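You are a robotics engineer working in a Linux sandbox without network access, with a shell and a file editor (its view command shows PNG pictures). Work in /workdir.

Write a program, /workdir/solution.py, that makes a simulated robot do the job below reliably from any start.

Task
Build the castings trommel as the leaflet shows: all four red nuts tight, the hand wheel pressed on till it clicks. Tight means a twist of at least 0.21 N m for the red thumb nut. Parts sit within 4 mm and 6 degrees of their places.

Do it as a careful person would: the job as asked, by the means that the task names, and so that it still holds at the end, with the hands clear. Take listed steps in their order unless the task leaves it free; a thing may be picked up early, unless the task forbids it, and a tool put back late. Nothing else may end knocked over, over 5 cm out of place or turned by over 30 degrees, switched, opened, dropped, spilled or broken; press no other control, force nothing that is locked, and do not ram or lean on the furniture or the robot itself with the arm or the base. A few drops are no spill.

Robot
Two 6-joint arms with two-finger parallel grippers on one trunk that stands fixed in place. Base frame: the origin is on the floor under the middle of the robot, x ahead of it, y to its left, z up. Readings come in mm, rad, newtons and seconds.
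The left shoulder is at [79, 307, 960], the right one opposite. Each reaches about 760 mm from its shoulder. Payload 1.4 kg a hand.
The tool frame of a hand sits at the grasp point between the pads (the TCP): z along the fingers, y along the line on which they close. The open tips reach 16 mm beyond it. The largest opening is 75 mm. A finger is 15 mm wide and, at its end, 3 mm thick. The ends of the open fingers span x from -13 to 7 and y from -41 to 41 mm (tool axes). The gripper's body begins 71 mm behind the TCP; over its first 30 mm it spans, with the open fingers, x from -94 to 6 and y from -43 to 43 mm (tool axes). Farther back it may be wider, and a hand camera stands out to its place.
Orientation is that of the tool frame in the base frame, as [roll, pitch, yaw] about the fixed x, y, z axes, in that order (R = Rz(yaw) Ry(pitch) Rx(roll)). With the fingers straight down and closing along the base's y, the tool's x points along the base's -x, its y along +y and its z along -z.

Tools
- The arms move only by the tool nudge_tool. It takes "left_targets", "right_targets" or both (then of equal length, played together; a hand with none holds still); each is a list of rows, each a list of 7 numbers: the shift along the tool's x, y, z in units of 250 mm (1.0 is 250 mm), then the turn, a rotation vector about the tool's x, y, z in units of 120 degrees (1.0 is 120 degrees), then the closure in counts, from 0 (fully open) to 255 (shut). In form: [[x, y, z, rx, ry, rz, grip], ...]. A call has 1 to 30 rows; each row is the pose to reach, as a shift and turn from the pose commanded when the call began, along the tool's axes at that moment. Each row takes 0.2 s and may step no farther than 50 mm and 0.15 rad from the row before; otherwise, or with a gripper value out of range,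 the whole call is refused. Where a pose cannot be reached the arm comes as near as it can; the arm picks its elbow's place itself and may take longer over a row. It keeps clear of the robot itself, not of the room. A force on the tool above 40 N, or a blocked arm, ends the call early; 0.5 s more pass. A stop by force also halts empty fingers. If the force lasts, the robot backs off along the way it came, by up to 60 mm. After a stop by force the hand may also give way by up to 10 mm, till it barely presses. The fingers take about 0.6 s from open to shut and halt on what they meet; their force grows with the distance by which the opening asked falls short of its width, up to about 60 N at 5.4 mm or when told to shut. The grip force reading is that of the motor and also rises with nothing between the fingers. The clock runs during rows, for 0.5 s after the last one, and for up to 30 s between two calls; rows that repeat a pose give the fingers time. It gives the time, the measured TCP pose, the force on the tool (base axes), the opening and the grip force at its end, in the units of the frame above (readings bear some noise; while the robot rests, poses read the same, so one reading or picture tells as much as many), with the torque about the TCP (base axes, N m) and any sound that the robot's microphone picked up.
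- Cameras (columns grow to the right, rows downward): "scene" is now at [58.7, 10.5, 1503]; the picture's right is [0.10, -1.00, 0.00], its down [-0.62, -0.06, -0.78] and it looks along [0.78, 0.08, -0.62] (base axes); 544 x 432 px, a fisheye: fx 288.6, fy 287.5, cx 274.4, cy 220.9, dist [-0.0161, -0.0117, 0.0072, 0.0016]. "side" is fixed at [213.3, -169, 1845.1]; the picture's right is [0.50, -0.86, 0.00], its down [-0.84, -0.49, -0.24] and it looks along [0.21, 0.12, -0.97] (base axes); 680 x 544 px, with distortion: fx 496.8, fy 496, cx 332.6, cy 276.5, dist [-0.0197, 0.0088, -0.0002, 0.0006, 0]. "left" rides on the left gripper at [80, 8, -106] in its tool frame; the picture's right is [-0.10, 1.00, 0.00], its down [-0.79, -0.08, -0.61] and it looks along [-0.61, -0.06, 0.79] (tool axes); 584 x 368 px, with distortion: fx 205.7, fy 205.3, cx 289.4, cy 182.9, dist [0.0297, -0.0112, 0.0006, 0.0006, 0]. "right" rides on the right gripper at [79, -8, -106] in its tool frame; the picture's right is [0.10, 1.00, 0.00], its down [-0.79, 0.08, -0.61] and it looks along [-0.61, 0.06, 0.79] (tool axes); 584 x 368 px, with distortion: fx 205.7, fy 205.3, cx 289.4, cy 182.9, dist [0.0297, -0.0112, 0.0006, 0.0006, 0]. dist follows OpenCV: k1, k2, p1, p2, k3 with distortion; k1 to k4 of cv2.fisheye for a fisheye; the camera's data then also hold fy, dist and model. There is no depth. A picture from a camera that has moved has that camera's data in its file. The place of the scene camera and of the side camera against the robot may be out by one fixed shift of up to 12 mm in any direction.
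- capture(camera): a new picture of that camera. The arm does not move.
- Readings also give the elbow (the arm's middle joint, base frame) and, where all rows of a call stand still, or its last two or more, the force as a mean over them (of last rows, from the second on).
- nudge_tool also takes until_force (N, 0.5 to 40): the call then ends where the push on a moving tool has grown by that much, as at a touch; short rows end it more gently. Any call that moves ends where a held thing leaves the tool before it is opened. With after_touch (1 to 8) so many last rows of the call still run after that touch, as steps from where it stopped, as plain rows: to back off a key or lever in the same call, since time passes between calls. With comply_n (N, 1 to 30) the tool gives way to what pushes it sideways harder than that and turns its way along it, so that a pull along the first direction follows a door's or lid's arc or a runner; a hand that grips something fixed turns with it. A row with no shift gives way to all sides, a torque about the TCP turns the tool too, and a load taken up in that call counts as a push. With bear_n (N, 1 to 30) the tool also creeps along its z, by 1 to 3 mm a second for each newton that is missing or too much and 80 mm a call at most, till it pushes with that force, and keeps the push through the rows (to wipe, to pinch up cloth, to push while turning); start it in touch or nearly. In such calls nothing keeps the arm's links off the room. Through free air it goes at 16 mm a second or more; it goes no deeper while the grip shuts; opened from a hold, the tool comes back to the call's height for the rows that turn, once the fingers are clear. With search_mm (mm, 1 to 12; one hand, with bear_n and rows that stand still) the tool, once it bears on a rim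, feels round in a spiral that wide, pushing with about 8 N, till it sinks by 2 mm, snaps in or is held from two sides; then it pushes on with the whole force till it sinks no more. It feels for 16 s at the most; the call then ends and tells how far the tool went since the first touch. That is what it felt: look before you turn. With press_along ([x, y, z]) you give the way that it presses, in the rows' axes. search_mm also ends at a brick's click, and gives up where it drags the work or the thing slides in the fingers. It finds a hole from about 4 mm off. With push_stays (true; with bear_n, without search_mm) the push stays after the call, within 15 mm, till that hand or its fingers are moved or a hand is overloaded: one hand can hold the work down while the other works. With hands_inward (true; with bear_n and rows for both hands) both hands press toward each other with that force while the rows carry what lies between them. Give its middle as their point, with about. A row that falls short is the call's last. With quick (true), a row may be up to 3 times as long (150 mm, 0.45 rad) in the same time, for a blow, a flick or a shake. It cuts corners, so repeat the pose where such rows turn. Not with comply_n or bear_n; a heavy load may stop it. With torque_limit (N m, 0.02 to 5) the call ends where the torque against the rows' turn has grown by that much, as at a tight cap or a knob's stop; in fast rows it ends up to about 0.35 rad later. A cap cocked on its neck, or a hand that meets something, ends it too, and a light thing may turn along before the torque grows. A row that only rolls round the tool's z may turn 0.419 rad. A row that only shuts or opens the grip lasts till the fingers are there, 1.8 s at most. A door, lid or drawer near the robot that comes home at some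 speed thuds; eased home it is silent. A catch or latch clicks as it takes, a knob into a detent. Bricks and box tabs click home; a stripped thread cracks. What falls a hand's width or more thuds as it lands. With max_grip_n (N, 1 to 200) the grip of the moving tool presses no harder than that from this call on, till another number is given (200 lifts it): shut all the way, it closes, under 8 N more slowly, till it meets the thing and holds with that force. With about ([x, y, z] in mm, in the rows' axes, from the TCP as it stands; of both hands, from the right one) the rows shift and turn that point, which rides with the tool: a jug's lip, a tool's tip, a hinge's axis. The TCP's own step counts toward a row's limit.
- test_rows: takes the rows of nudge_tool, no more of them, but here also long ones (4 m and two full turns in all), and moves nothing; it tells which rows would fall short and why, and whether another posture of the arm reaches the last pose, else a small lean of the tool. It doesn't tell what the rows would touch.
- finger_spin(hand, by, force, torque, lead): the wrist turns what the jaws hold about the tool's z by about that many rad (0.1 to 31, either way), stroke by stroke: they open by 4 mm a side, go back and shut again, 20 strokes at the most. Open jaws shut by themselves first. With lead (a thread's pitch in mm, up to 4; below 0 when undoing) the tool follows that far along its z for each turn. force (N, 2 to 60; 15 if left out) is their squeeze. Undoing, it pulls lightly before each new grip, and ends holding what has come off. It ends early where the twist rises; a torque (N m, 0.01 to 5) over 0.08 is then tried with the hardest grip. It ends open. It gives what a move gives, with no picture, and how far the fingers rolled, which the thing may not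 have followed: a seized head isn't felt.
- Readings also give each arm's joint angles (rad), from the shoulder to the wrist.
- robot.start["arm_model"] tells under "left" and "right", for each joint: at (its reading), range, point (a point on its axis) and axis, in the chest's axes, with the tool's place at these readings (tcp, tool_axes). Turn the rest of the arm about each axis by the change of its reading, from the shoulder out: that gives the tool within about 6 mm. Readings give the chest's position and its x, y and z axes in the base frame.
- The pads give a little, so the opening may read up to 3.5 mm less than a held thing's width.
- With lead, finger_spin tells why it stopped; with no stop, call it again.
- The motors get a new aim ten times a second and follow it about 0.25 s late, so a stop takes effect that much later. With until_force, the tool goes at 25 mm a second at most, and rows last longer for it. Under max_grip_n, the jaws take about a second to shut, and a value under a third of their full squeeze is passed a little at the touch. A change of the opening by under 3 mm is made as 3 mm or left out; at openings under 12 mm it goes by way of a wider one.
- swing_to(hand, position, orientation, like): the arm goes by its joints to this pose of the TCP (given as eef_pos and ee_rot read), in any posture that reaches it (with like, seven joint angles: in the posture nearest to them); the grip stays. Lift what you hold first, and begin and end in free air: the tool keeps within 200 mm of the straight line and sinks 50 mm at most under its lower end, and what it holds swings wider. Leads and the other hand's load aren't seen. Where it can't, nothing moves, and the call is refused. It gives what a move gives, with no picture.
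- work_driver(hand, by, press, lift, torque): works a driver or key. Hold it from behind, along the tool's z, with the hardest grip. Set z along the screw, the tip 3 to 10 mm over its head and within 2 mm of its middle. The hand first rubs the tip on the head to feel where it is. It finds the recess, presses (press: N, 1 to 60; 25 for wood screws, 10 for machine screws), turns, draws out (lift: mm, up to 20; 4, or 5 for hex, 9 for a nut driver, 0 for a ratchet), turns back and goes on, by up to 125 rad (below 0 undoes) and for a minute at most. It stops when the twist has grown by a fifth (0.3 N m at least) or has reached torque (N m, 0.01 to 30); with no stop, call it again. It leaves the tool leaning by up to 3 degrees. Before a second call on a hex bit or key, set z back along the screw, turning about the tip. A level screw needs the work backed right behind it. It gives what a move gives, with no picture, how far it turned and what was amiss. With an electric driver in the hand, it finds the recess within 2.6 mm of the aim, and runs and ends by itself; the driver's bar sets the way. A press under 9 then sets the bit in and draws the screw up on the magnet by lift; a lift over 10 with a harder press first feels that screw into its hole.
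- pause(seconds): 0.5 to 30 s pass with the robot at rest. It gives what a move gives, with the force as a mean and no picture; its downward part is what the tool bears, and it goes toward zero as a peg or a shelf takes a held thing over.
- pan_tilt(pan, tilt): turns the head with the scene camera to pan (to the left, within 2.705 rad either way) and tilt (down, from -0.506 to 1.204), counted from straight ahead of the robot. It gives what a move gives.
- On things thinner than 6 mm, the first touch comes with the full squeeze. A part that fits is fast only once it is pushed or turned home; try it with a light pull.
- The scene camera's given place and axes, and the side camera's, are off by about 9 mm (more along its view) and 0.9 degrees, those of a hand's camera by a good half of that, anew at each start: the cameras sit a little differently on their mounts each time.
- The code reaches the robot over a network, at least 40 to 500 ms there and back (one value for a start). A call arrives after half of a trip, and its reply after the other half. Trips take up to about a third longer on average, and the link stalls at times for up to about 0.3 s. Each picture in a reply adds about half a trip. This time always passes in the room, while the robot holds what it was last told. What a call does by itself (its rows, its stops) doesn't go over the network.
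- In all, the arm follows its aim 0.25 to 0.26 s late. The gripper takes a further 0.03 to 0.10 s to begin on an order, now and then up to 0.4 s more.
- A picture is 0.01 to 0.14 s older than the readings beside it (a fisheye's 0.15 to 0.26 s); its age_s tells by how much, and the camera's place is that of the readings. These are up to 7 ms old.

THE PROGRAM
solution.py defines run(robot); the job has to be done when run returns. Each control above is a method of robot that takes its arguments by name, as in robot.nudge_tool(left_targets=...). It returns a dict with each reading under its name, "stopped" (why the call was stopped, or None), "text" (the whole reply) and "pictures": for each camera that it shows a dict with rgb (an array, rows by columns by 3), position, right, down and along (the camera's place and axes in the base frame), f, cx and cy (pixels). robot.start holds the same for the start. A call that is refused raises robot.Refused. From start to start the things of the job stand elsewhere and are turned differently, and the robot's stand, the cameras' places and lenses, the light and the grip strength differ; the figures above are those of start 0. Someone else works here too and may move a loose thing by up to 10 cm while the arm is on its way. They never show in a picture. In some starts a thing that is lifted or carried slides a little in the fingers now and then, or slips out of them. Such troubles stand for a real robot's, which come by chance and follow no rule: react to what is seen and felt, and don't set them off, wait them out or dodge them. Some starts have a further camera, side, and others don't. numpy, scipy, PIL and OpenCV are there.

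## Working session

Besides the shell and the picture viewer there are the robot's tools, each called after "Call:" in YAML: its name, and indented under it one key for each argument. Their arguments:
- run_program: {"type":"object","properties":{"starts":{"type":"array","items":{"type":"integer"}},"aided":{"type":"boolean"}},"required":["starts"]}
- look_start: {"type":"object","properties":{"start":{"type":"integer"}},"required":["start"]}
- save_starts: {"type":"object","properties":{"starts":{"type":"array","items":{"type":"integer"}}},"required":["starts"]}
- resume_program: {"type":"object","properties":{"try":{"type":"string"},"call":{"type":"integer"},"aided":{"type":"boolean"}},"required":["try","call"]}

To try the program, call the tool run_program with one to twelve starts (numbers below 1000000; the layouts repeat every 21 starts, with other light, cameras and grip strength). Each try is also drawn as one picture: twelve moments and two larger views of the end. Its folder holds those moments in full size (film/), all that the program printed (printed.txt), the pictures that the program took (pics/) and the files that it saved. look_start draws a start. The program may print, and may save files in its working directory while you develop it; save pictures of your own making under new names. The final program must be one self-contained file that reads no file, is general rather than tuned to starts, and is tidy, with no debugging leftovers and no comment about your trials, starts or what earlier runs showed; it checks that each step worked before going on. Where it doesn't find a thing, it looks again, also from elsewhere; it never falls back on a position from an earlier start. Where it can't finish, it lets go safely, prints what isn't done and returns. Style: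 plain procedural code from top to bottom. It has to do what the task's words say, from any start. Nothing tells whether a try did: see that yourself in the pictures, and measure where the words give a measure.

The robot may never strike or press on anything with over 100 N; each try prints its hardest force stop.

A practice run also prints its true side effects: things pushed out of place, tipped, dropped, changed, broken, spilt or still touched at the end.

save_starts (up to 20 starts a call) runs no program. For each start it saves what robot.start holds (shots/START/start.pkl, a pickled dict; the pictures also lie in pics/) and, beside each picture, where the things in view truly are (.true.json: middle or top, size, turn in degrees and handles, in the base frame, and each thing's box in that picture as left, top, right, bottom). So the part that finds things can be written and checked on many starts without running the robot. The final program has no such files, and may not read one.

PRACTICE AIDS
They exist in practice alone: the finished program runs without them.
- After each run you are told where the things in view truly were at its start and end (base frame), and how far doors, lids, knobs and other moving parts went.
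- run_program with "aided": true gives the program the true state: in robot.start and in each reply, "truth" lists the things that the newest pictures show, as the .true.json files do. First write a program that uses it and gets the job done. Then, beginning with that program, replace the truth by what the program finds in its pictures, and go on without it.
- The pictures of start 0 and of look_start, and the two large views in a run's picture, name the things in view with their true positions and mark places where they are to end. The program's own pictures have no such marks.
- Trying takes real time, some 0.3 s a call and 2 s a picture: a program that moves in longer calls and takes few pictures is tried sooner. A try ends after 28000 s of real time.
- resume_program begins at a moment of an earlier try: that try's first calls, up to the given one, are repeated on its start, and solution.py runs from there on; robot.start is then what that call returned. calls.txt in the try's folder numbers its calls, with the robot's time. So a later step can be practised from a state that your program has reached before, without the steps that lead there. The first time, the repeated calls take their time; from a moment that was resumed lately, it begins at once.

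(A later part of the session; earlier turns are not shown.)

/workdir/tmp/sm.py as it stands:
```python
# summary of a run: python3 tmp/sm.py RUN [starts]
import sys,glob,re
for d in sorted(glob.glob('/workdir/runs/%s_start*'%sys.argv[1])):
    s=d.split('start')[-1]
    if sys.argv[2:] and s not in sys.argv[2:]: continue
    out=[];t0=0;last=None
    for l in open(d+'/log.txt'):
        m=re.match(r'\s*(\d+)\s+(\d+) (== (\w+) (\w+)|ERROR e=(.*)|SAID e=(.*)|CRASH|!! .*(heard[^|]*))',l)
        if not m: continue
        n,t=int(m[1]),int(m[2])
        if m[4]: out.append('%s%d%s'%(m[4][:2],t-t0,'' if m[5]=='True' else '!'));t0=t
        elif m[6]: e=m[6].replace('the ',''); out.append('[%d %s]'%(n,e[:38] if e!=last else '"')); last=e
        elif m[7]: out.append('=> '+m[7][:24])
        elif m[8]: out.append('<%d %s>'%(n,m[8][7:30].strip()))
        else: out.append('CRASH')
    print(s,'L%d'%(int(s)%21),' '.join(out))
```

Call:
run_program:
  starts: [1134,1136,1138,1141,1142,1144,1145,1147,1150,1152,1153,1154]
  aided: true

```text
start 1134: the program ran to its end; ended at 1559 s after 692 calls; force stops 0; side effects: none; picture: runs/018_start1134/film.png
truly, at the start (base frame, mm): trommel bed plate middle [530.0, -30.0, 810.0], turned -90.0 degrees; roller stand middle [393.0, 178.0, 775.0], turned -92.0 degrees; white brush post middle [513.0, -230.0, 796.0], turned -92.0 degrees; roller stand middle [392.0, 262.0, 775.0], turned -104.0 degrees; white brush post middle [511.0, -280.0, 796.0], turned -92.0 degrees; yellow roller middle [505.0, 177.0, 769.0], turned -92.0 degrees; yellow roller middle [507.0, 239.0, 769.0], turned -92.0 degrees; yellow roller middle [571.0, 174.0, 769.0], turned -92.0 degrees; yellow roller middle [573.0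, 236.0, 769.0], turned -92.0 degrees; black catch pan middle [373.0, -496.0, 764.0], turned -172.0 degrees; orange catch pan middle [403.0, -362.0, 765.0], turned -92.0 degrees; white catch pan middle [490.0, -481.0, 765.0], turned 52.0 degrees; mesh brush middle [650.0, -399.0, 757.0], turned -15.0 degrees; mesh drum middle [598.0, 377.0, 851.0], turned 178.0 degrees; feed hopper middle [439.0, 425.0, 814.0], turned -144.0 degrees; red thumb nut middle [660.0, -213.0, 757.0], turned -105.0 degrees
truly, at the end (base frame, mm): trommel bed plate middle [412.0, -29.0, 810.0], turned -90.0 degrees; roller stand middle [412.0, 56.0, 780.0], turned -90.0 degrees; white brush post middle [488.0, 15.0, 801.0], turned 0.0 degrees; roller stand middle [412.0, -114.0, 780.0], turned -90.0 degrees; white brush post middle [488.0, -75.0, 801.0], turned 28.0 degrees; yellow roller middle [455.0, -114.0, 799.0], turned -90.0 degrees; yellow roller middle [455.0, 56.0, 799.0], turned -90.0 degrees; yellow roller middle [369.0, -114.0, 799.0], turned -90.0 degrees; yellow roller middle [369.0, 56.0, 799.0], turned -90.0 degrees; black catch pan middle [414.0, 6.0, 770.0], turned -90.0 degrees; orange catch pan middle [412.0, -64.0, 770.0], turned 89.0 degrees; white catch pan middle [411.0, -156.0, 770.0], turned 91.0 degrees; mesh brush middle [479.0, -31.0, 856.0], turned -89.0 degrees; mesh drum middle [412.0, -42.0, 855.0], turned 0.0 degrees; feed hopper middle [412.0, 95.0, 819.0], turned -90.0 degrees; red thumb nut middle [489.0, 16.0, 872.0], turned 137.0 degrees

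start 1136: the program ran to its end; ended at 1887 s after 706 calls; force stops 0; side effects: none; picture: runs/018_start1136/film.png
truly, at the start (base frame, mm): trommel bed plate middle [530.0, 70.0, 810.0], turned -90.0 degrees; roller stand middle [410.0, 267.0, 775.0], turned -90.0 degrees; white brush post middle [510.0, -127.0, 796.0], turned -90.0 degrees; roller stand middle [394.0, 381.0, 775.0], turned 90.0 degrees; white brush post middle [510.0, -177.0, 796.0], turned -90.0 degrees; yellow roller middle [521.0, 270.0, 769.0], turned -90.0 degrees; yellow roller middle [521.0, 332.0, 769.0], turned -90.0 degrees; yellow roller middle [587.0, 270.0, 769.0], turned -90.0 degrees; yellow roller middle [587.0, 332.0, 769.0], turned -90.0 degrees; black catch pan middle [369.0, -394.0, 764.0], turned -142.0 degrees; orange catch pan middle [405.0, -263.0, 765.0], turned -90.0 degrees; white catch pan middle [498.0, -356.0, 765.0], turned -62.0 degrees; mesh brush middle [656.0, -249.0, 757.0], turned -90.0 degrees; mesh drum middle [575.0, 485.0, 851.0], turned 18.0 degrees; feed hopper middle [427.0, 489.0, 814.0], turned -14.0 degrees; red thumb nut middle [460.0, -154.0, 757.0], turned 82.0 degrees
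truly, at the end (base frame, mm): trommel bed plate middle [418.0, 66.0, 810.0], turned -88.0 degrees; roller stand middle [415.0, 151.0, 780.0], turned -89.0 degrees; white brush post middle [492.0, 113.0, 801.0], turned 1.0 degrees; roller stand middle [419.0, -20.0, 780.0], turned 92.0 degrees; white brush post middle [494.0, 23.0, 801.0], turned 18.0 degrees; yellow roller middle [461.0, -18.0, 799.0], turned -88.0 degrees; yellow roller middle [458.0, 152.0, 799.0], turned -89.0 degrees; yellow roller middle [376.0, -20.0, 799.0], turned -88.0 degrees; yellow roller middle [372.0, 150.0, 799.0], turned -89.0 degrees; black catch pan middle [417.0, 98.0, 770.0], turned -88.0 degrees; orange catch pan middle [420.0, 31.0, 770.0], turned 92.0 degrees; white catch pan middle [421.0, -61.0, 770.0], turned -88.0 degrees; mesh brush middle [484.0, 68.0, 856.0], turned -87.0 degrees; mesh drum middle [417.0, 54.0, 855.0], turned 1.0 degrees; feed hopper middle [414.0, 190.0, 819.0], turned -89.0 degrees; red thumb nut middle [420.0, -19.0, 774.0], turned 48.0 degrees

start 1138: the program ran to its end; ended at 2022 s after 747 calls; force stops 0; side effects: none; picture: runs/018_start1138/film.png
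truly, at the start (base frame, mm): trommel bed plate middle [530.0, 70.0, 810.0], turned -90.0 degrees; roller stand middle [410.0, 267.0, 775.0], turned -90.0 degrees; white brush post middle [510.0, -127.0, 796.0], turned -90.0 degrees; roller stand middle [326.0, 460.0, 773.0], turned 161.0 degrees; white brush post middle [510.0, -177.0, 796.0], turned -90.0 degrees; yellow roller middle [521.0, 270.0, 769.0], turned -90.0 degrees; yellow roller middle [521.0, 332.0, 769.0], turned -90.0 degrees; yellow roller middle [587.0, 270.0, 769.0], turned -90.0 degrees; yellow roller middle [587.0, 332.0, 769.0], turned -90.0 degrees; black catch pan middle [449.0, -375.0, 765.0], turned 161.0 degrees; orange catch pan middle [392.0, -259.0, 765.0], turned 86.0 degrees; white catch pan middle [594.0, -356.0, 765.0], turned -114.0 degrees; mesh brush middle [654.0, -225.0, 757.0], turned -90.0 degrees; mesh drum middle [703.0, 443.0, 849.0], turned -125.0 degrees; feed hopper middle [388.0, 338.0, 814.0], turned -103.0 degrees; red thumb nut middle [372.0, -127.0, 757.0], turned -90.0 degrees
truly, at the end (base frame, mm): trommel bed plate middle [429.0, 69.0, 810.0], turned -89.0 degrees; roller stand middle [428.0, 154.0, 780.0], turned -89.0 degrees; white brush post middle [504.0, 116.0, 801.0], turned -28.0 degrees; roller stand middle [432.0, -15.0, 780.0], turned 91.0 degrees; white brush post middle [506.0, 26.0, 801.0], turned -21.0 degrees; yellow roller middle [474.0, -14.0, 799.0], turned -89.0 degrees; yellow roller middle [470.0, 155.0, 799.0], turned -89.0 degrees; yellow roller middle [389.0, -16.0, 799.0], turned -89.0 degrees; yellow roller middle [385.0, 154.0, 799.0], turned -89.0 degrees; black catch pan middle [428.0, 103.0, 770.0], turned -89.0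 degrees; orange catch pan middle [431.0, 34.0, 770.0], turned 92.0 degrees; white catch pan middle [432.0, -58.0, 770.0], turned -89.0 degrees; mesh brush middle [496.0, 70.0, 856.0], turned -87.0 degrees; mesh drum middle [430.0, 58.0, 855.0], turned -178.0 degrees; feed hopper middle [425.0, 194.0, 819.0], turned -89.0 degrees; red thumb nut middle [427.0, 154.0, 774.0], turned -74.0 degrees

start 1141: the program ran to its end; ended at 1851 s after 732 calls; force stops 0; side effects: none; picture: runs/018_start1141/film.png
truly, at the start (base frame, mm): trommel bed plate middle [502.0, 28.0, 810.0], turned 8.0 degrees; roller stand middle [399.0, 216.0, 775.0], turned -89.0 degrees; white brush post middle [505.0, -172.0, 796.0], turned -93.0 degrees; roller stand middle [346.0, 361.0, 775.0], turned 177.0 degrees; white brush post middle [503.0, -222.0, 796.0], turned -93.0 degrees; yellow roller middle [510.0, 221.0, 769.0], turned -89.0 degrees; yellow roller middle [509.0, 283.0, 769.0], turned -89.0 degrees; yellow roller middle [576.0, 222.0, 769.0], turned -89.0 degrees; yellow roller middle [575.0, 284.0, 769.0], turned -89.0 degrees; black catch pan middle [390.0, -393.0, 765.0], turned -93.0 degrees; orange catch pan middle [394.0, -303.0, 765.0], turned -93.0 degrees; white catch pan middle [530.0, -408.0, 765.0], turned -93.0 degrees; mesh brush middle [663.0, -271.0, 757.0], turned 178.0 degrees; mesh drum middle [539.0, 387.0, 851.0], turned 110.0 degrees; feed hopper middle [412.0, 332.0, 814.0], turned 97.0 degrees; red thumb nut middle [444.0, -148.0, 757.0], turned -28.0 degrees
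truly, at the end (base frame, mm): trommel bed plate middle [416.0, 25.0, 810.0], turned -92.0 degrees; roller stand middle [418.0, 110.0, 780.0], turned -92.0 degrees; white brush post middle [493.0, 67.0, 801.0], turned -17.0 degrees; roller stand middle [414.0, -61.0, 780.0], turned 88.0 degrees; white brush post middle [490.0, -22.0, 801.0], turned 14.0 degrees; yellow roller middle [457.0, -61.0, 799.0], turned -92.0 degrees; yellow roller middle [461.0, 110.0, 799.0], turned 88.0 degrees; yellow roller middle [371.0, -58.0, 799.0], turned -92.0 degrees; yellow roller middle [376.0, 112.0, 799.0], turned -92.0 degrees; black catch pan middle [416.0, 57.0, 770.0], turned -91.0 degrees; orange catch pan middle [416.0, -8.0, 770.0], turned 88.0 degrees; white catch pan middle [414.0, -102.0, 770.0], turned -92.0 degrees; mesh brush middle [483.0, 22.0, 856.0], turned -90.0 degrees; mesh drum middle [416.0, 13.0, 855.0], turned -1.0 degrees; feed hopper middle [419.0, 149.0, 819.0], turned -92.0 degrees; red thumb nut middle [491.0, -23.0, 872.0], turned 60.0 degrees

start 1142: the program ran to its end; ended at 1756 s after 732 calls; force stops 0; side effects: none; picture: runs/018_start1142/film.png
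truly, at the start (base frame, mm): trommel bed plate middle [501.0, 107.0, 810.0], turned 10.0 degrees; roller stand middle [424.0, 275.0, 775.0], turned -72.0 degrees; white brush post middle [510.0, -128.0, 796.0], turned -89.0 degrees; roller stand middle [353.0, 396.0, 775.0], turned -166.0 degrees; white brush post middle [511.0, -178.0, 796.0], turned -89.0 degrees; yellow roller middle [521.0, 270.0, 769.0], turned -90.0 degrees; yellow roller middle [521.0, 332.0, 769.0], turned -90.0 degrees; yellow roller middle [587.0, 270.0, 769.0], turned -90.0 degrees; yellow roller middle [587.0, 332.0, 769.0], turned -90.0 degrees; black catch pan middle [351.0, -381.0, 765.0], turned -165.0 degrees; orange catch pan middle [407.0, -265.0, 765.0], turned -89.0 degrees; white catch pan middle [499.0, -392.0, 765.0], turned -134.0 degrees; mesh brush middle [655.0, -224.0, 757.0], turned -89.0 degrees; mesh drum middle [623.0, 469.0, 851.0], turned 5.0 degrees; feed hopper middle [419.0, 509.0, 814.0], turned -114.0 degrees; red thumb nut middle [391.0, -96.0, 752.0], turned 126.0 degrees
truly, at the end (base frame, mm): trommel bed plate middle [417.0, 68.0, 810.0], turned -89.0 degrees; roller stand middle [416.0, 153.0, 780.0], turned -89.0 degrees; white brush post middle [493.0, 114.0, 801.0], turned -28.0 degrees; roller stand middle [419.0, -17.0, 780.0], turned -89.0 degrees; white brush post middle [494.0, 25.0, 801.0], turned 16.0 degrees; yellow roller middle [462.0, -15.0, 799.0], turned -89.0 degrees; yellow roller middle [459.0, 155.0, 799.0], turned -89.0 degrees; yellow roller middle [376.0, -16.0, 799.0], turned -89.0 degrees; yellow roller middle [373.0, 153.0, 799.0], turned -89.0 degrees; black catch pan middle [416.0, 101.0, 770.0], turned -89.0 degrees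; orange catch pan middle [418.0, 33.0, 770.0], turned 91.0 degrees; white catch pan middle [419.0, -59.0, 770.0], turned -88.0 degrees; mesh brush middle [485.0, 70.0, 856.0], turned -88.0 degrees; mesh drum middle [418.0, 57.0, 855.0], turned -179.0 degrees; feed hopper middle [414.0, 192.0, 819.0], turned -89.0 degrees; red thumb nut middle [494.0, 24.0, 872.0], turned -60.0 degrees

start 1144: the program ran to its end; ended at 1841 s after 731 calls; force stops 0; side effects: none; picture: runs/018_start1144/film.png
truly, at the start (base frame, mm): trommel bed plate middle [504.0, 24.0, 810.0], turned -170.0 degrees; roller stand middle [405.0, 249.0, 775.0], turned 20.0 degrees; white brush post middle [508.0, -147.0, 796.0], turned -90.0 degrees; roller stand middle [410.0, 492.0, 755.0], turned 88.0 degrees; white brush post middle [508.0, -197.0, 796.0], turned -90.0 degrees; yellow roller middle [515.0, 185.0, 769.0], turned -90.0 degrees; yellow roller middle [516.0, 247.0, 769.0], turned -90.0 degrees; yellow roller middle [581.0, 185.0, 769.0], turned -90.0 degrees; yellow roller middle [582.0, 247.0, 769.0], turned -90.0 degrees; black catch pan middle [402.0, -390.0, 765.0], turned -106.0 degrees; orange catch pan middle [403.0, -283.0, 765.0], turned -90.0 degrees; white catch pan middle [647.0, -417.0, 764.0], turned -30.0 degrees; mesh brush middle [652.0, -245.0, 757.0], turned -90.0 degrees; mesh drum middle [562.0, 392.0, 851.0], turned -1.0 degrees; feed hopper middle [692.0, 309.0, 805.0], turned 30.0 degrees; red thumb nut middle [340.0, -148.0, 757.0], turned 3.0 degrees
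truly, at the end (base frame, mm): trommel bed plate middle [414.0, 18.0, 810.0], turned -89.0 degrees; roller stand middle [412.0, 103.0, 780.0], turned 91.0 degrees; white brush post middle [489.0, 64.0, 801.0], turned 3.0 degrees; roller stand middle [415.0, -67.0, 780.0], turned 91.0 degrees; white brush post middle [490.0, -26.0, 801.0], turned 1.0 degrees; yellow roller middle [458.0, -66.0, 799.0], turned -89.0 degrees; yellow roller middle [454.0, 104.0, 799.0], turned -89.0 degrees; yellow roller middle [372.0, -67.0, 799.0], turned -89.0 degrees; yellow roller middle [369.0, 103.0, 799.0], turned -89.0 degrees; black catch pan middle [414.0, 52.0, 770.0], turned -89.0 degrees; orange catch pan middle [415.0, -16.0, 770.0], turned 91.0 degrees; white catch pan middle [416.0, -109.0, 770.0], turned 91.0 degrees; mesh brush middle [481.0, 18.0, 856.0], turned -87.0 degrees; mesh drum middle [414.0, 6.0, 855.0], turned 1.0 degrees; feed hopper middle [411.0, 141.0, 819.0], turned -89.0 degrees; red thumb nut middle [491.0, -26.0, 872.0], turned -134.0 degrees

start 1145: the program ran to its end; ended at 1594 s after 647 calls; force stops 0; side effects: none; picture: runs/018_start1145/film.png
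truly, at the start (base frame, mm): trommel bed plate middle [454.0, 18.0, 810.0], turned -89.0 degrees; roller stand middle [310.0, 217.0, 775.0], turned -90.0 degrees; white brush post middle [410.0, -177.0, 796.0], turned -90.0 degrees; roller stand middle [270.0, 285.0, 775.0], turned 96.0 degrees; white brush post middle [410.0, -227.0, 796.0], turned -90.0 degrees; yellow roller middle [421.0, 220.0, 769.0], turned -90.0 degrees; yellow roller middle [421.0, 282.0, 769.0], turned -90.0 degrees; yellow roller middle [487.0, 220.0, 769.0], turned -90.0 degrees; yellow roller middle [487.0, 282.0, 769.0], turned -90.0 degrees; black catch pan middle [315.0, -414.0, 765.0], turned 75.0 degrees; orange catch pan middle [305.0, -313.0, 765.0], turned -90.0 degrees; white catch pan middle [461.0, -433.0, 765.0], turned 53.0 degrees; mesh brush middle [571.0, -405.0, 757.0], turned 91.0 degrees; mesh drum middle [507.0, 499.0, 849.0], turned -78.0 degrees; feed hopper middle [252.0, 426.0, 814.0], turned -65.0 degrees; red thumb nut middle [272.0, -177.0, 757.0], turned -90.0 degrees
truly, at the end (base frame, mm): trommel bed plate middle [401.0, 18.0, 810.0], turned -91.0 degrees; roller stand middle [403.0, 103.0, 780.0], turned -91.0 degrees; white brush post middle [477.0, 61.0, 801.0], turned -46.0 degrees; roller stand middle [400.0, -68.0, 780.0], turned -91.0 degrees; white brush post middle [475.0, -29.0, 801.0], turned 13.0 degrees; yellow roller middle [442.0, -68.0, 799.0], turned -91.0 degrees; yellow roller middle [445.0, 101.0, 799.0], turned -90.0 degrees; yellow roller middle [357.0, -67.0, 799.0], turned -91.0 degrees; yellow roller middle [360.0, 103.0, 799.0], turned -91.0 degrees; black catch pan middle [402.0, 52.0, 770.0], turned -91.0 degrees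; orange catch pan middle [401.0, -17.0, 770.0], turned -91.0 degrees; white catch pan middle [400.0, -109.0, 770.0], turned 89.0 degrees; mesh brush middle [468.0, 16.0, 856.0], turned -90.0 degrees; mesh drum middle [401.0, 6.0, 855.0], turned 179.0 degrees; feed hopper middle [402.0, 142.0, 819.0], turned -91.0 degrees; red thumb nut middle [402.0, 103.0, 774.0], turned -178.0 degrees

start 1147: the program ran to its end; ended at 1763 s after 786 calls; force stops 0; side effects: none; picture: runs/018_start1147/film.png
truly, at the start (base frame, mm): trommel bed plate middle [448.0, 118.0, 810.0], turned -9.0 degrees; roller stand middle [338.0, 277.0, 773.0], turned -107.0 degrees; white brush post middle [465.0, -63.0, 796.0], turned -93.0 degrees; roller stand middle [356.0, 377.0, 775.0], turned -88.0 degrees; white brush post middle [462.0, -113.0, 796.0], turned -93.0 degrees; yellow roller middle [469.0, 321.0, 769.0], turned -88.0 degrees; yellow roller middle [467.0, 383.0, 769.0], turned -88.0 degrees; yellow roller middle [535.0, 323.0, 769.0], turned -88.0 degrees; yellow roller middle [533.0, 385.0, 769.0], turned -88.0 degrees; black catch pan middle [333.0, -316.0, 765.0], turned 36.0 degrees; orange catch pan middle [353.0, -194.0, 765.0], turned -93.0 degrees; white catch pan middle [456.0, -333.0, 764.0], turned -9.0 degrees; mesh brush middle [603.0, -277.0, 757.0], turned -103.0 degrees; mesh drum middle [511.0, 515.0, 851.0], turned -73.0 degrees; feed hopper middle [313.0, 507.0, 814.0], turned -61.0 degrees; red thumb nut middle [339.0, -70.0, 757.0], turned 70.0 degrees
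truly, at the end (base frame, mm): trommel bed plate middle [420.0, 127.0, 810.0], turned -90.0 degrees; roller stand middle [418.0, 43.0, 780.0], turned -90.0 degrees; white brush post middle [495.0, 172.0, 801.0], turned -18.0 degrees; roller stand middle [420.0, 212.0, 780.0], turned -90.0 degrees; white brush post middle [495.0, 82.0, 801.0], turned -1.0 degrees; yellow roller middle [461.0, 42.0, 799.0], turned -90.0 degrees; yellow roller middle [463.0, 211.0, 799.0], turned -90.0 degrees; yellow roller middle [375.0, 43.0, 799.0], turned -90.0 degrees; yellow roller middle [377.0, 213.0, 799.0], turned -90.0 degrees; black catch pan middle [419.0, 161.0, 770.0], turned 91.0 degrees; orange catch pan middle [419.0, 94.0, 770.0], turned -90.0 degrees; white catch pan middle [418.0, 2.0, 770.0], turned -90.0 degrees; mesh brush middle [486.0, 127.0, 856.0], turned -91.0 degrees; mesh drum middle [419.0, 115.0, 855.0], turned -159.0 degrees; feed hopper middle [420.0, 251.0, 819.0], turned -91.0 degrees; red thumb nut middle [420.0, 212.0, 774.0], turned 156.0 degrees

start 1150: the program ran to its end; ended at 1612 s after 714 calls; force stops 0; side effects: none; picture: runs/018_start1150/film.png
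truly, at the start (base frame, mm): trommel bed plate middle [451.0, -15.0, 810.0], turned -168.0 degrees; roller stand middle [449.0, 470.0, 775.0], turned 176.0 degrees; white brush post middle [460.0, -177.0, 796.0], turned -90.0 degrees; roller stand middle [274.0, 320.0, 773.0], turned -18.0 degrees; white brush post middle [460.0, -227.0, 796.0], turned -90.0 degrees; yellow roller middle [467.0, 230.0, 769.0], turned -90.0 degrees; yellow roller middle [467.0, 292.0, 769.0], turned -90.0 degrees; yellow roller middle [533.0, 230.0, 769.0], turned -90.0 degrees; yellow roller middle [533.0, 292.0, 769.0], turned -90.0 degrees; black catch pan middle [354.0, -432.0, 765.0], turned 105.0 degrees; orange catch pan middle [355.0, -313.0, 765.0], turned -90.0 degrees; white catch pan middle [495.0, -412.0, 765.0], turned -90.0 degrees; mesh brush middle [617.0, -329.0, 757.0], turned 110.0 degrees; mesh drum middle [615.0, 416.0, 851.0], turned -96.0 degrees; feed hopper middle [361.0, 453.0, 814.0], turned -51.0 degrees; red thumb nut middle [298.0, -171.0, 757.0], turned -84.0 degrees
truly, at the end (base frame, mm): trommel bed plate middle [427.0, 25.0, 810.0], turned -95.0 degrees; roller stand middle [421.0, -59.0, 780.0], turned 85.0 degrees; white brush post middle [507.0, 63.0, 801.0], turned -52.0 degrees; roller stand middle [435.0, 110.0, 780.0], turned 85.0 degrees; white brush post middle [500.0, -26.0, 801.0], turned 11.0 degrees; yellow roller middle [463.0, -63.0, 799.0], turned -95.0 degrees; yellow roller middle [478.0, 105.0, 799.0], turned -95.0 degrees; yellow roller middle [378.0, -56.0, 799.0], turned -95.0 degrees; yellow roller middle [393.0, 114.0, 799.0], turned -95.0 degrees; black catch pan middle [431.0, 60.0, 770.0], turned -95.0 degrees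; orange catch pan middle [426.0, -10.0, 770.0], turned -95.0 degrees; white catch pan middle [418.0, -101.0, 770.0], turned -95.0 degrees; mesh brush middle [494.0, 21.0, 856.0], turned -95.0 degrees; mesh drum middle [427.0, 13.0, 855.0], turned 175.0 degrees; feed hopper middle [437.0, 150.0, 819.0], turned -95.0 degrees; red thumb nut middle [434.0, 110.0, 774.0], turned -70.0 degrees

start 1152: the program ran to its end; ended at 1893 s after 756 calls; force stops 0; side effects: none; picture: runs/018_start1152/film.png
truly, at the start (base frame, mm): trommel bed plate middle [514.0, 128.0, 810.0], turned 154.0 degrees; roller stand middle [397.0, 572.0, 775.0], turned -83.0 degrees; white brush post middle [512.0, -64.0, 796.0], turned -90.0 degrees; roller stand middle [395.0, 366.0, 775.0], turned 50.0 degrees; white brush post middle [512.0, -114.0, 796.0], turned -90.0 degrees; yellow roller middle [521.0, 320.0, 769.0], turned -90.0 degrees; yellow roller middle [521.0, 382.0, 769.0], turned -90.0 degrees; yellow roller middle [587.0, 320.0, 769.0], turned -90.0 degrees; yellow roller middle [587.0, 382.0, 769.0], turned -90.0 degrees; black catch pan middle [408.0, -290.0, 765.0], turned -90.0 degrees; orange catch pan middle [408.0, -200.0, 765.0], turned -90.0 degrees; white catch pan middle [575.0, -309.0, 765.0], turned 109.0 degrees; mesh brush middle [656.0, -162.0, 757.0], turned -90.0 degrees; mesh drum middle [627.0, 597.0, 849.0], turned 153.0 degrees; feed hopper middle [747.0, 492.0, 764.0], turned -74.0 degrees; red thumb nut middle [509.0, -236.0, 757.0], turned -136.0 degrees
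truly, at the end (base frame, mm): trommel bed plate middle [406.0, 127.0, 810.0], turned -92.0 degrees; roller stand middle [403.0, 42.0, 780.0], turned -92.0 degrees; white brush post middle [483.0, 168.0, 801.0], turned -47.0 degrees; roller stand middle [409.0, 212.0, 780.0], turned 87.0 degrees; white brush post middle [480.0, 78.0, 801.0], turned -3.0 degrees; yellow roller middle [446.0, 39.0, 799.0], turned -92.0 degrees; yellow roller middle [451.0, 209.0, 799.0], turned -93.0 degrees; yellow roller middle [361.0, 43.0, 799.0], turned -92.0 degrees; yellow roller middle [366.0, 213.0, 799.0], turned -93.0 degrees; black catch pan middle [409.0, 160.0, 770.0], turned -92.0 degrees; orange catch pan middle [406.0, 91.0, 770.0], turned -93.0 degrees; white catch pan middle [402.0, 1.0, 770.0], turned 88.0 degrees; mesh brush middle [473.0, 124.0, 856.0], turned -93.0 degrees; mesh drum middle [406.0, 114.0, 855.0], turned -3.0 degrees; feed hopper middle [411.0, 251.0, 819.0], turned -92.0 degrees; red thumb nut middle [480.0, 78.0, 872.0], turned -153.0 degrees

start 1153: the program ran to its end; ended at 1929 s after 745 calls; force stops 0; side effects: none; picture: runs/018_start1153/film.png
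truly, at the start (base frame, mm): trommel bed plate middle [385.0, 149.0, 810.0], turned 177.0 degrees; roller stand middle [299.0, 303.0, 775.0], turned -90.0 degrees; white brush post middle [397.0, -62.0, 796.0], turned -87.0 degrees; roller stand middle [263.0, 407.0, 775.0], turned 63.0 degrees; white brush post middle [400.0, -112.0, 796.0], turned -87.0 degrees; yellow roller middle [410.0, 305.0, 769.0], turned -90.0 degrees; yellow roller middle [411.0, 367.0, 769.0], turned -90.0 degrees; yellow roller middle [476.0, 305.0, 769.0], turned -90.0 degrees; yellow roller middle [477.0, 367.0, 769.0], turned -90.0 degrees; black catch pan middle [304.0, -293.0, 765.0], turned -87.0 degrees; orange catch pan middle [299.0, -203.0, 765.0], turned -87.0 degrees; white catch pan middle [468.0, -330.0, 763.0], turned -95.0 degrees; mesh brush middle [546.0, -153.0, 757.0], turned -87.0 degrees; mesh drum middle [550.0, 500.0, 851.0], turned -173.0 degrees; feed hopper middle [385.0, 472.0, 814.0], turned -96.0 degrees; red thumb nut middle [245.0, -112.0, 757.0], turned 58.0 degrees
truly, at the end (base frame, mm): trommel bed plate middle [417.0, 117.0, 810.0], turned -91.0 degrees; roller stand middle [420.0, 201.0, 780.0], turned -91.0 degrees; white brush post middle [494.0, 160.0, 801.0], turned -2.0 degrees; roller stand middle [414.0, 31.0, 780.0], turned 89.0 degrees; white brush post middle [492.0, 69.0, 801.0], turned -1.0 degrees; yellow roller middle [371.0, 33.0, 799.0], turned -91.0 degrees; yellow roller middle [377.0, 202.0, 799.0], turned -91.0 degrees; yellow roller middle [456.0, 30.0, 799.0], turned -91.0 degrees; yellow roller middle [463.0, 200.0, 799.0], turned -91.0 degrees; black catch pan middle [417.0, 149.0, 770.0], turned 88.0 degrees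; orange catch pan middle [418.0, 81.0, 770.0], turned -91.0 degrees; white catch pan middle [416.0, -10.0, 770.0], turned -91.0 degrees; mesh brush middle [484.0, 116.0, 856.0], turned -92.0 degrees; mesh drum middle [416.0, 105.0, 855.0], turned -2.0 degrees; feed hopper middle [419.0, 241.0, 819.0], turned -91.0 degrees; red thumb nut middle [492.0, 70.0, 872.0], turned 47.0 degrees

start 1154: the program ran to its end; ended at 1607 s after 672 calls; force stops 0; side effects: none; picture: runs/018_start1154/film.png
truly, at the start (base frame, mm): trommel bed plate middle [581.0, 68.0, 810.0], turned -88.0 degrees; roller stand middle [466.0, 440.0, 775.0], turned -175.0 degrees; white brush post middle [510.0, -127.0, 796.0], turned -90.0 degrees; roller stand middle [373.0, 315.0, 775.0], turned -149.0 degrees; white brush post middle [510.0, -177.0, 796.0], turned -90.0 degrees; yellow roller middle [515.0, 283.0, 769.0], turned -92.0 degrees; yellow roller middle [518.0, 345.0, 769.0], turned -92.0 degrees; yellow roller middle [581.0, 280.0, 769.0], turned -92.0 degrees; yellow roller middle [584.0, 342.0, 769.0], turned -92.0 degrees; black catch pan middle [405.0, -353.0, 765.0], turned -90.0 degrees; orange catch pan middle [405.0, -263.0, 765.0], turned -90.0 degrees; white catch pan middle [587.0, -377.0, 765.0], turned -19.0 degrees; mesh brush middle [673.0, -237.0, 757.0], turned 157.0 degrees; mesh drum middle [593.0, 528.0, 851.0], turned 127.0 degrees; feed hopper middle [359.0, 461.0, 814.0], turned -116.0 degrees; red thumb nut middle [423.0, -162.0, 757.0], turned -78.0 degrees
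truly, at the end (base frame, mm): trommel bed plate middle [415.0, 75.0, 810.0], turned -89.0 degrees; roller stand middle [418.0, -11.0, 780.0], turned 91.0 degrees; white brush post middle [489.0, 121.0, 801.0], turned -15.0 degrees; roller stand middle [414.0, 160.0, 780.0], turned -89.0 degrees; white brush post middle [491.0, 31.0, 801.0], turned 17.0 degrees; yellow roller middle [460.0, -9.0, 799.0], turned -89.0 degrees; yellow roller middle [456.0, 161.0, 799.0], turned -89.0 degrees; yellow roller middle [375.0, -11.0, 799.0], turned -89.0 degrees; yellow roller middle [371.0, 159.0, 799.0], turned -89.0 degrees; black catch pan middle [414.0, 107.0, 770.0], turned 91.0 degrees; orange catch pan middle [416.0, 40.0, 770.0], turned 92.0 degrees; white catch pan middle [419.0, -51.0, 770.0], turned 92.0 degrees; mesh brush middle [481.0, 76.0, 856.0], turned -89.0 degrees; mesh drum middle [416.0, 62.0, 855.0], turned 1.0 degrees; feed hopper middle [411.0, 199.0, 819.0], turned -89.0 degrees; red thumb nut middle [413.0, 160.0, 774.0], turned -164.0 degrees
```

```bash
cd /workdir; mkdir -p old/c12 && cp src/*.py old/c12/; python3 tmp/sm.py 018; ls runs/018_start1134 | grep -v cp_
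```

```text
1134 L0 ta42 pl109 st42 st33 nu212 nu212 ro32 ro28 ro31 ro32 bl33 or38 wh38 po39 po44 br70 nu171 nu157 dr46 ho70 <676 snap> wh71 cl9 => The trommel is built.
1136 L2 ta53 pl131 [76 stand is not where it was] st71 st42 nu238 nu254 ro39 ro35 ro34 ro45 bl65 or50 wh49 po51 po50 br84 nu172 nu178 dr85 [640 hopper is not where it was] ho53 <693 snap> wh99 cl9 => The trommel is built.
1138 L4 ta53 pl132 st59 st54 nu241 [197 nut is not where it was] [211 "] nu342 ro40 ro36 ro39 ro33 bl41 or43 wh36 po57 po59 br55 nu230 nu256 dr64 ho40 <734 snap> wh102 cl10 => The trommel is built.
1141 L7 ta49 pl224 [126 stand slipped out of fingers] st75 st50 nu239 nu231 ro37 ro32 ro46 ro45 bl36 or76 wh33 po43 po50 br33 nu170 nu186 dr45 ho50 <714 snap> wh87 cl14 => The trommel is built.
1142 L8 ta45 pl233 st47 st36 nu217 nu233 ro38 ro30 ro29 ro34 bl34 or46 wh42 po54 po51 br43 nu183 nu170 dr41 ho45 <721 snap> wh95 cl10 => The trommel is built.
1144 L10 ta47 pl217 st48 st85 nu223 nu231 ro36 ro37 ro33 ro54 bl37 or42 [440 white_pan is not where it was] wh84 po46 po48 br50 nu173 nu177 dr45 ho37 <718 snap> wh81 cl9 => The trommel is built.
1145 L11 ta45 pl112 st53 st41 nu231 nu225 ro35 ro35 ro29 ro28 bl39 or36 wh43 po41 po45 br36 nu169 nu169 dr49 ho41 <635 snap> wh83 cl9 => The trommel is built.
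1147 L13 ta44 pl155 st43 st30 nu224 [347 a nut is not tight on its seat] nu290 ro33 ro29 ro28 ro41 bl35 or36 wh36 po48 po49 br34 nu156 nu171 dr83 ho35 <771 snap> wh152 cl11 => The trommel is built.
1150 L16 ta42 pl115 st47 st30 nu220 nu209 ro32 ro28 ro37 ro60 bl40 or35 wh28 po44 po61 br32 nu202 nu171 dr40 ho38 <695 snap> wh89 cl12 => The trommel is built.
1152 L18 ta50 pl237 st59 st38 nu227 nu239 ro36 ro33 ro35 ro31 bl50 or34 wh52 po54 po48 br63 nu164 nu176 dr59 ho102 <740 snap> wh94 cl12 => The trommel is built.
1153 L19 ta50 pl147 st48 st39 nu241 nu260 ro38 ro33 ro36 ro48 bl54 or46 wh42 po53 po48 br64 nu189 nu178 dr94 ho121 <726 snap> wh86 cl14 => The trommel is built.
1154 L20 ta44 pl122 st46 st39 nu223 nu209 ro56 ro30 ro35 ro32 bl38 or45 wh33 po42 po44 br32 nu157 nu171 dr42 ho78 <657 snap> wh79 cl10 => The trommel is built.
calls.txt
film
film.png
log.txt
pics
printed.txt
snaps.pkl
solution.py
```

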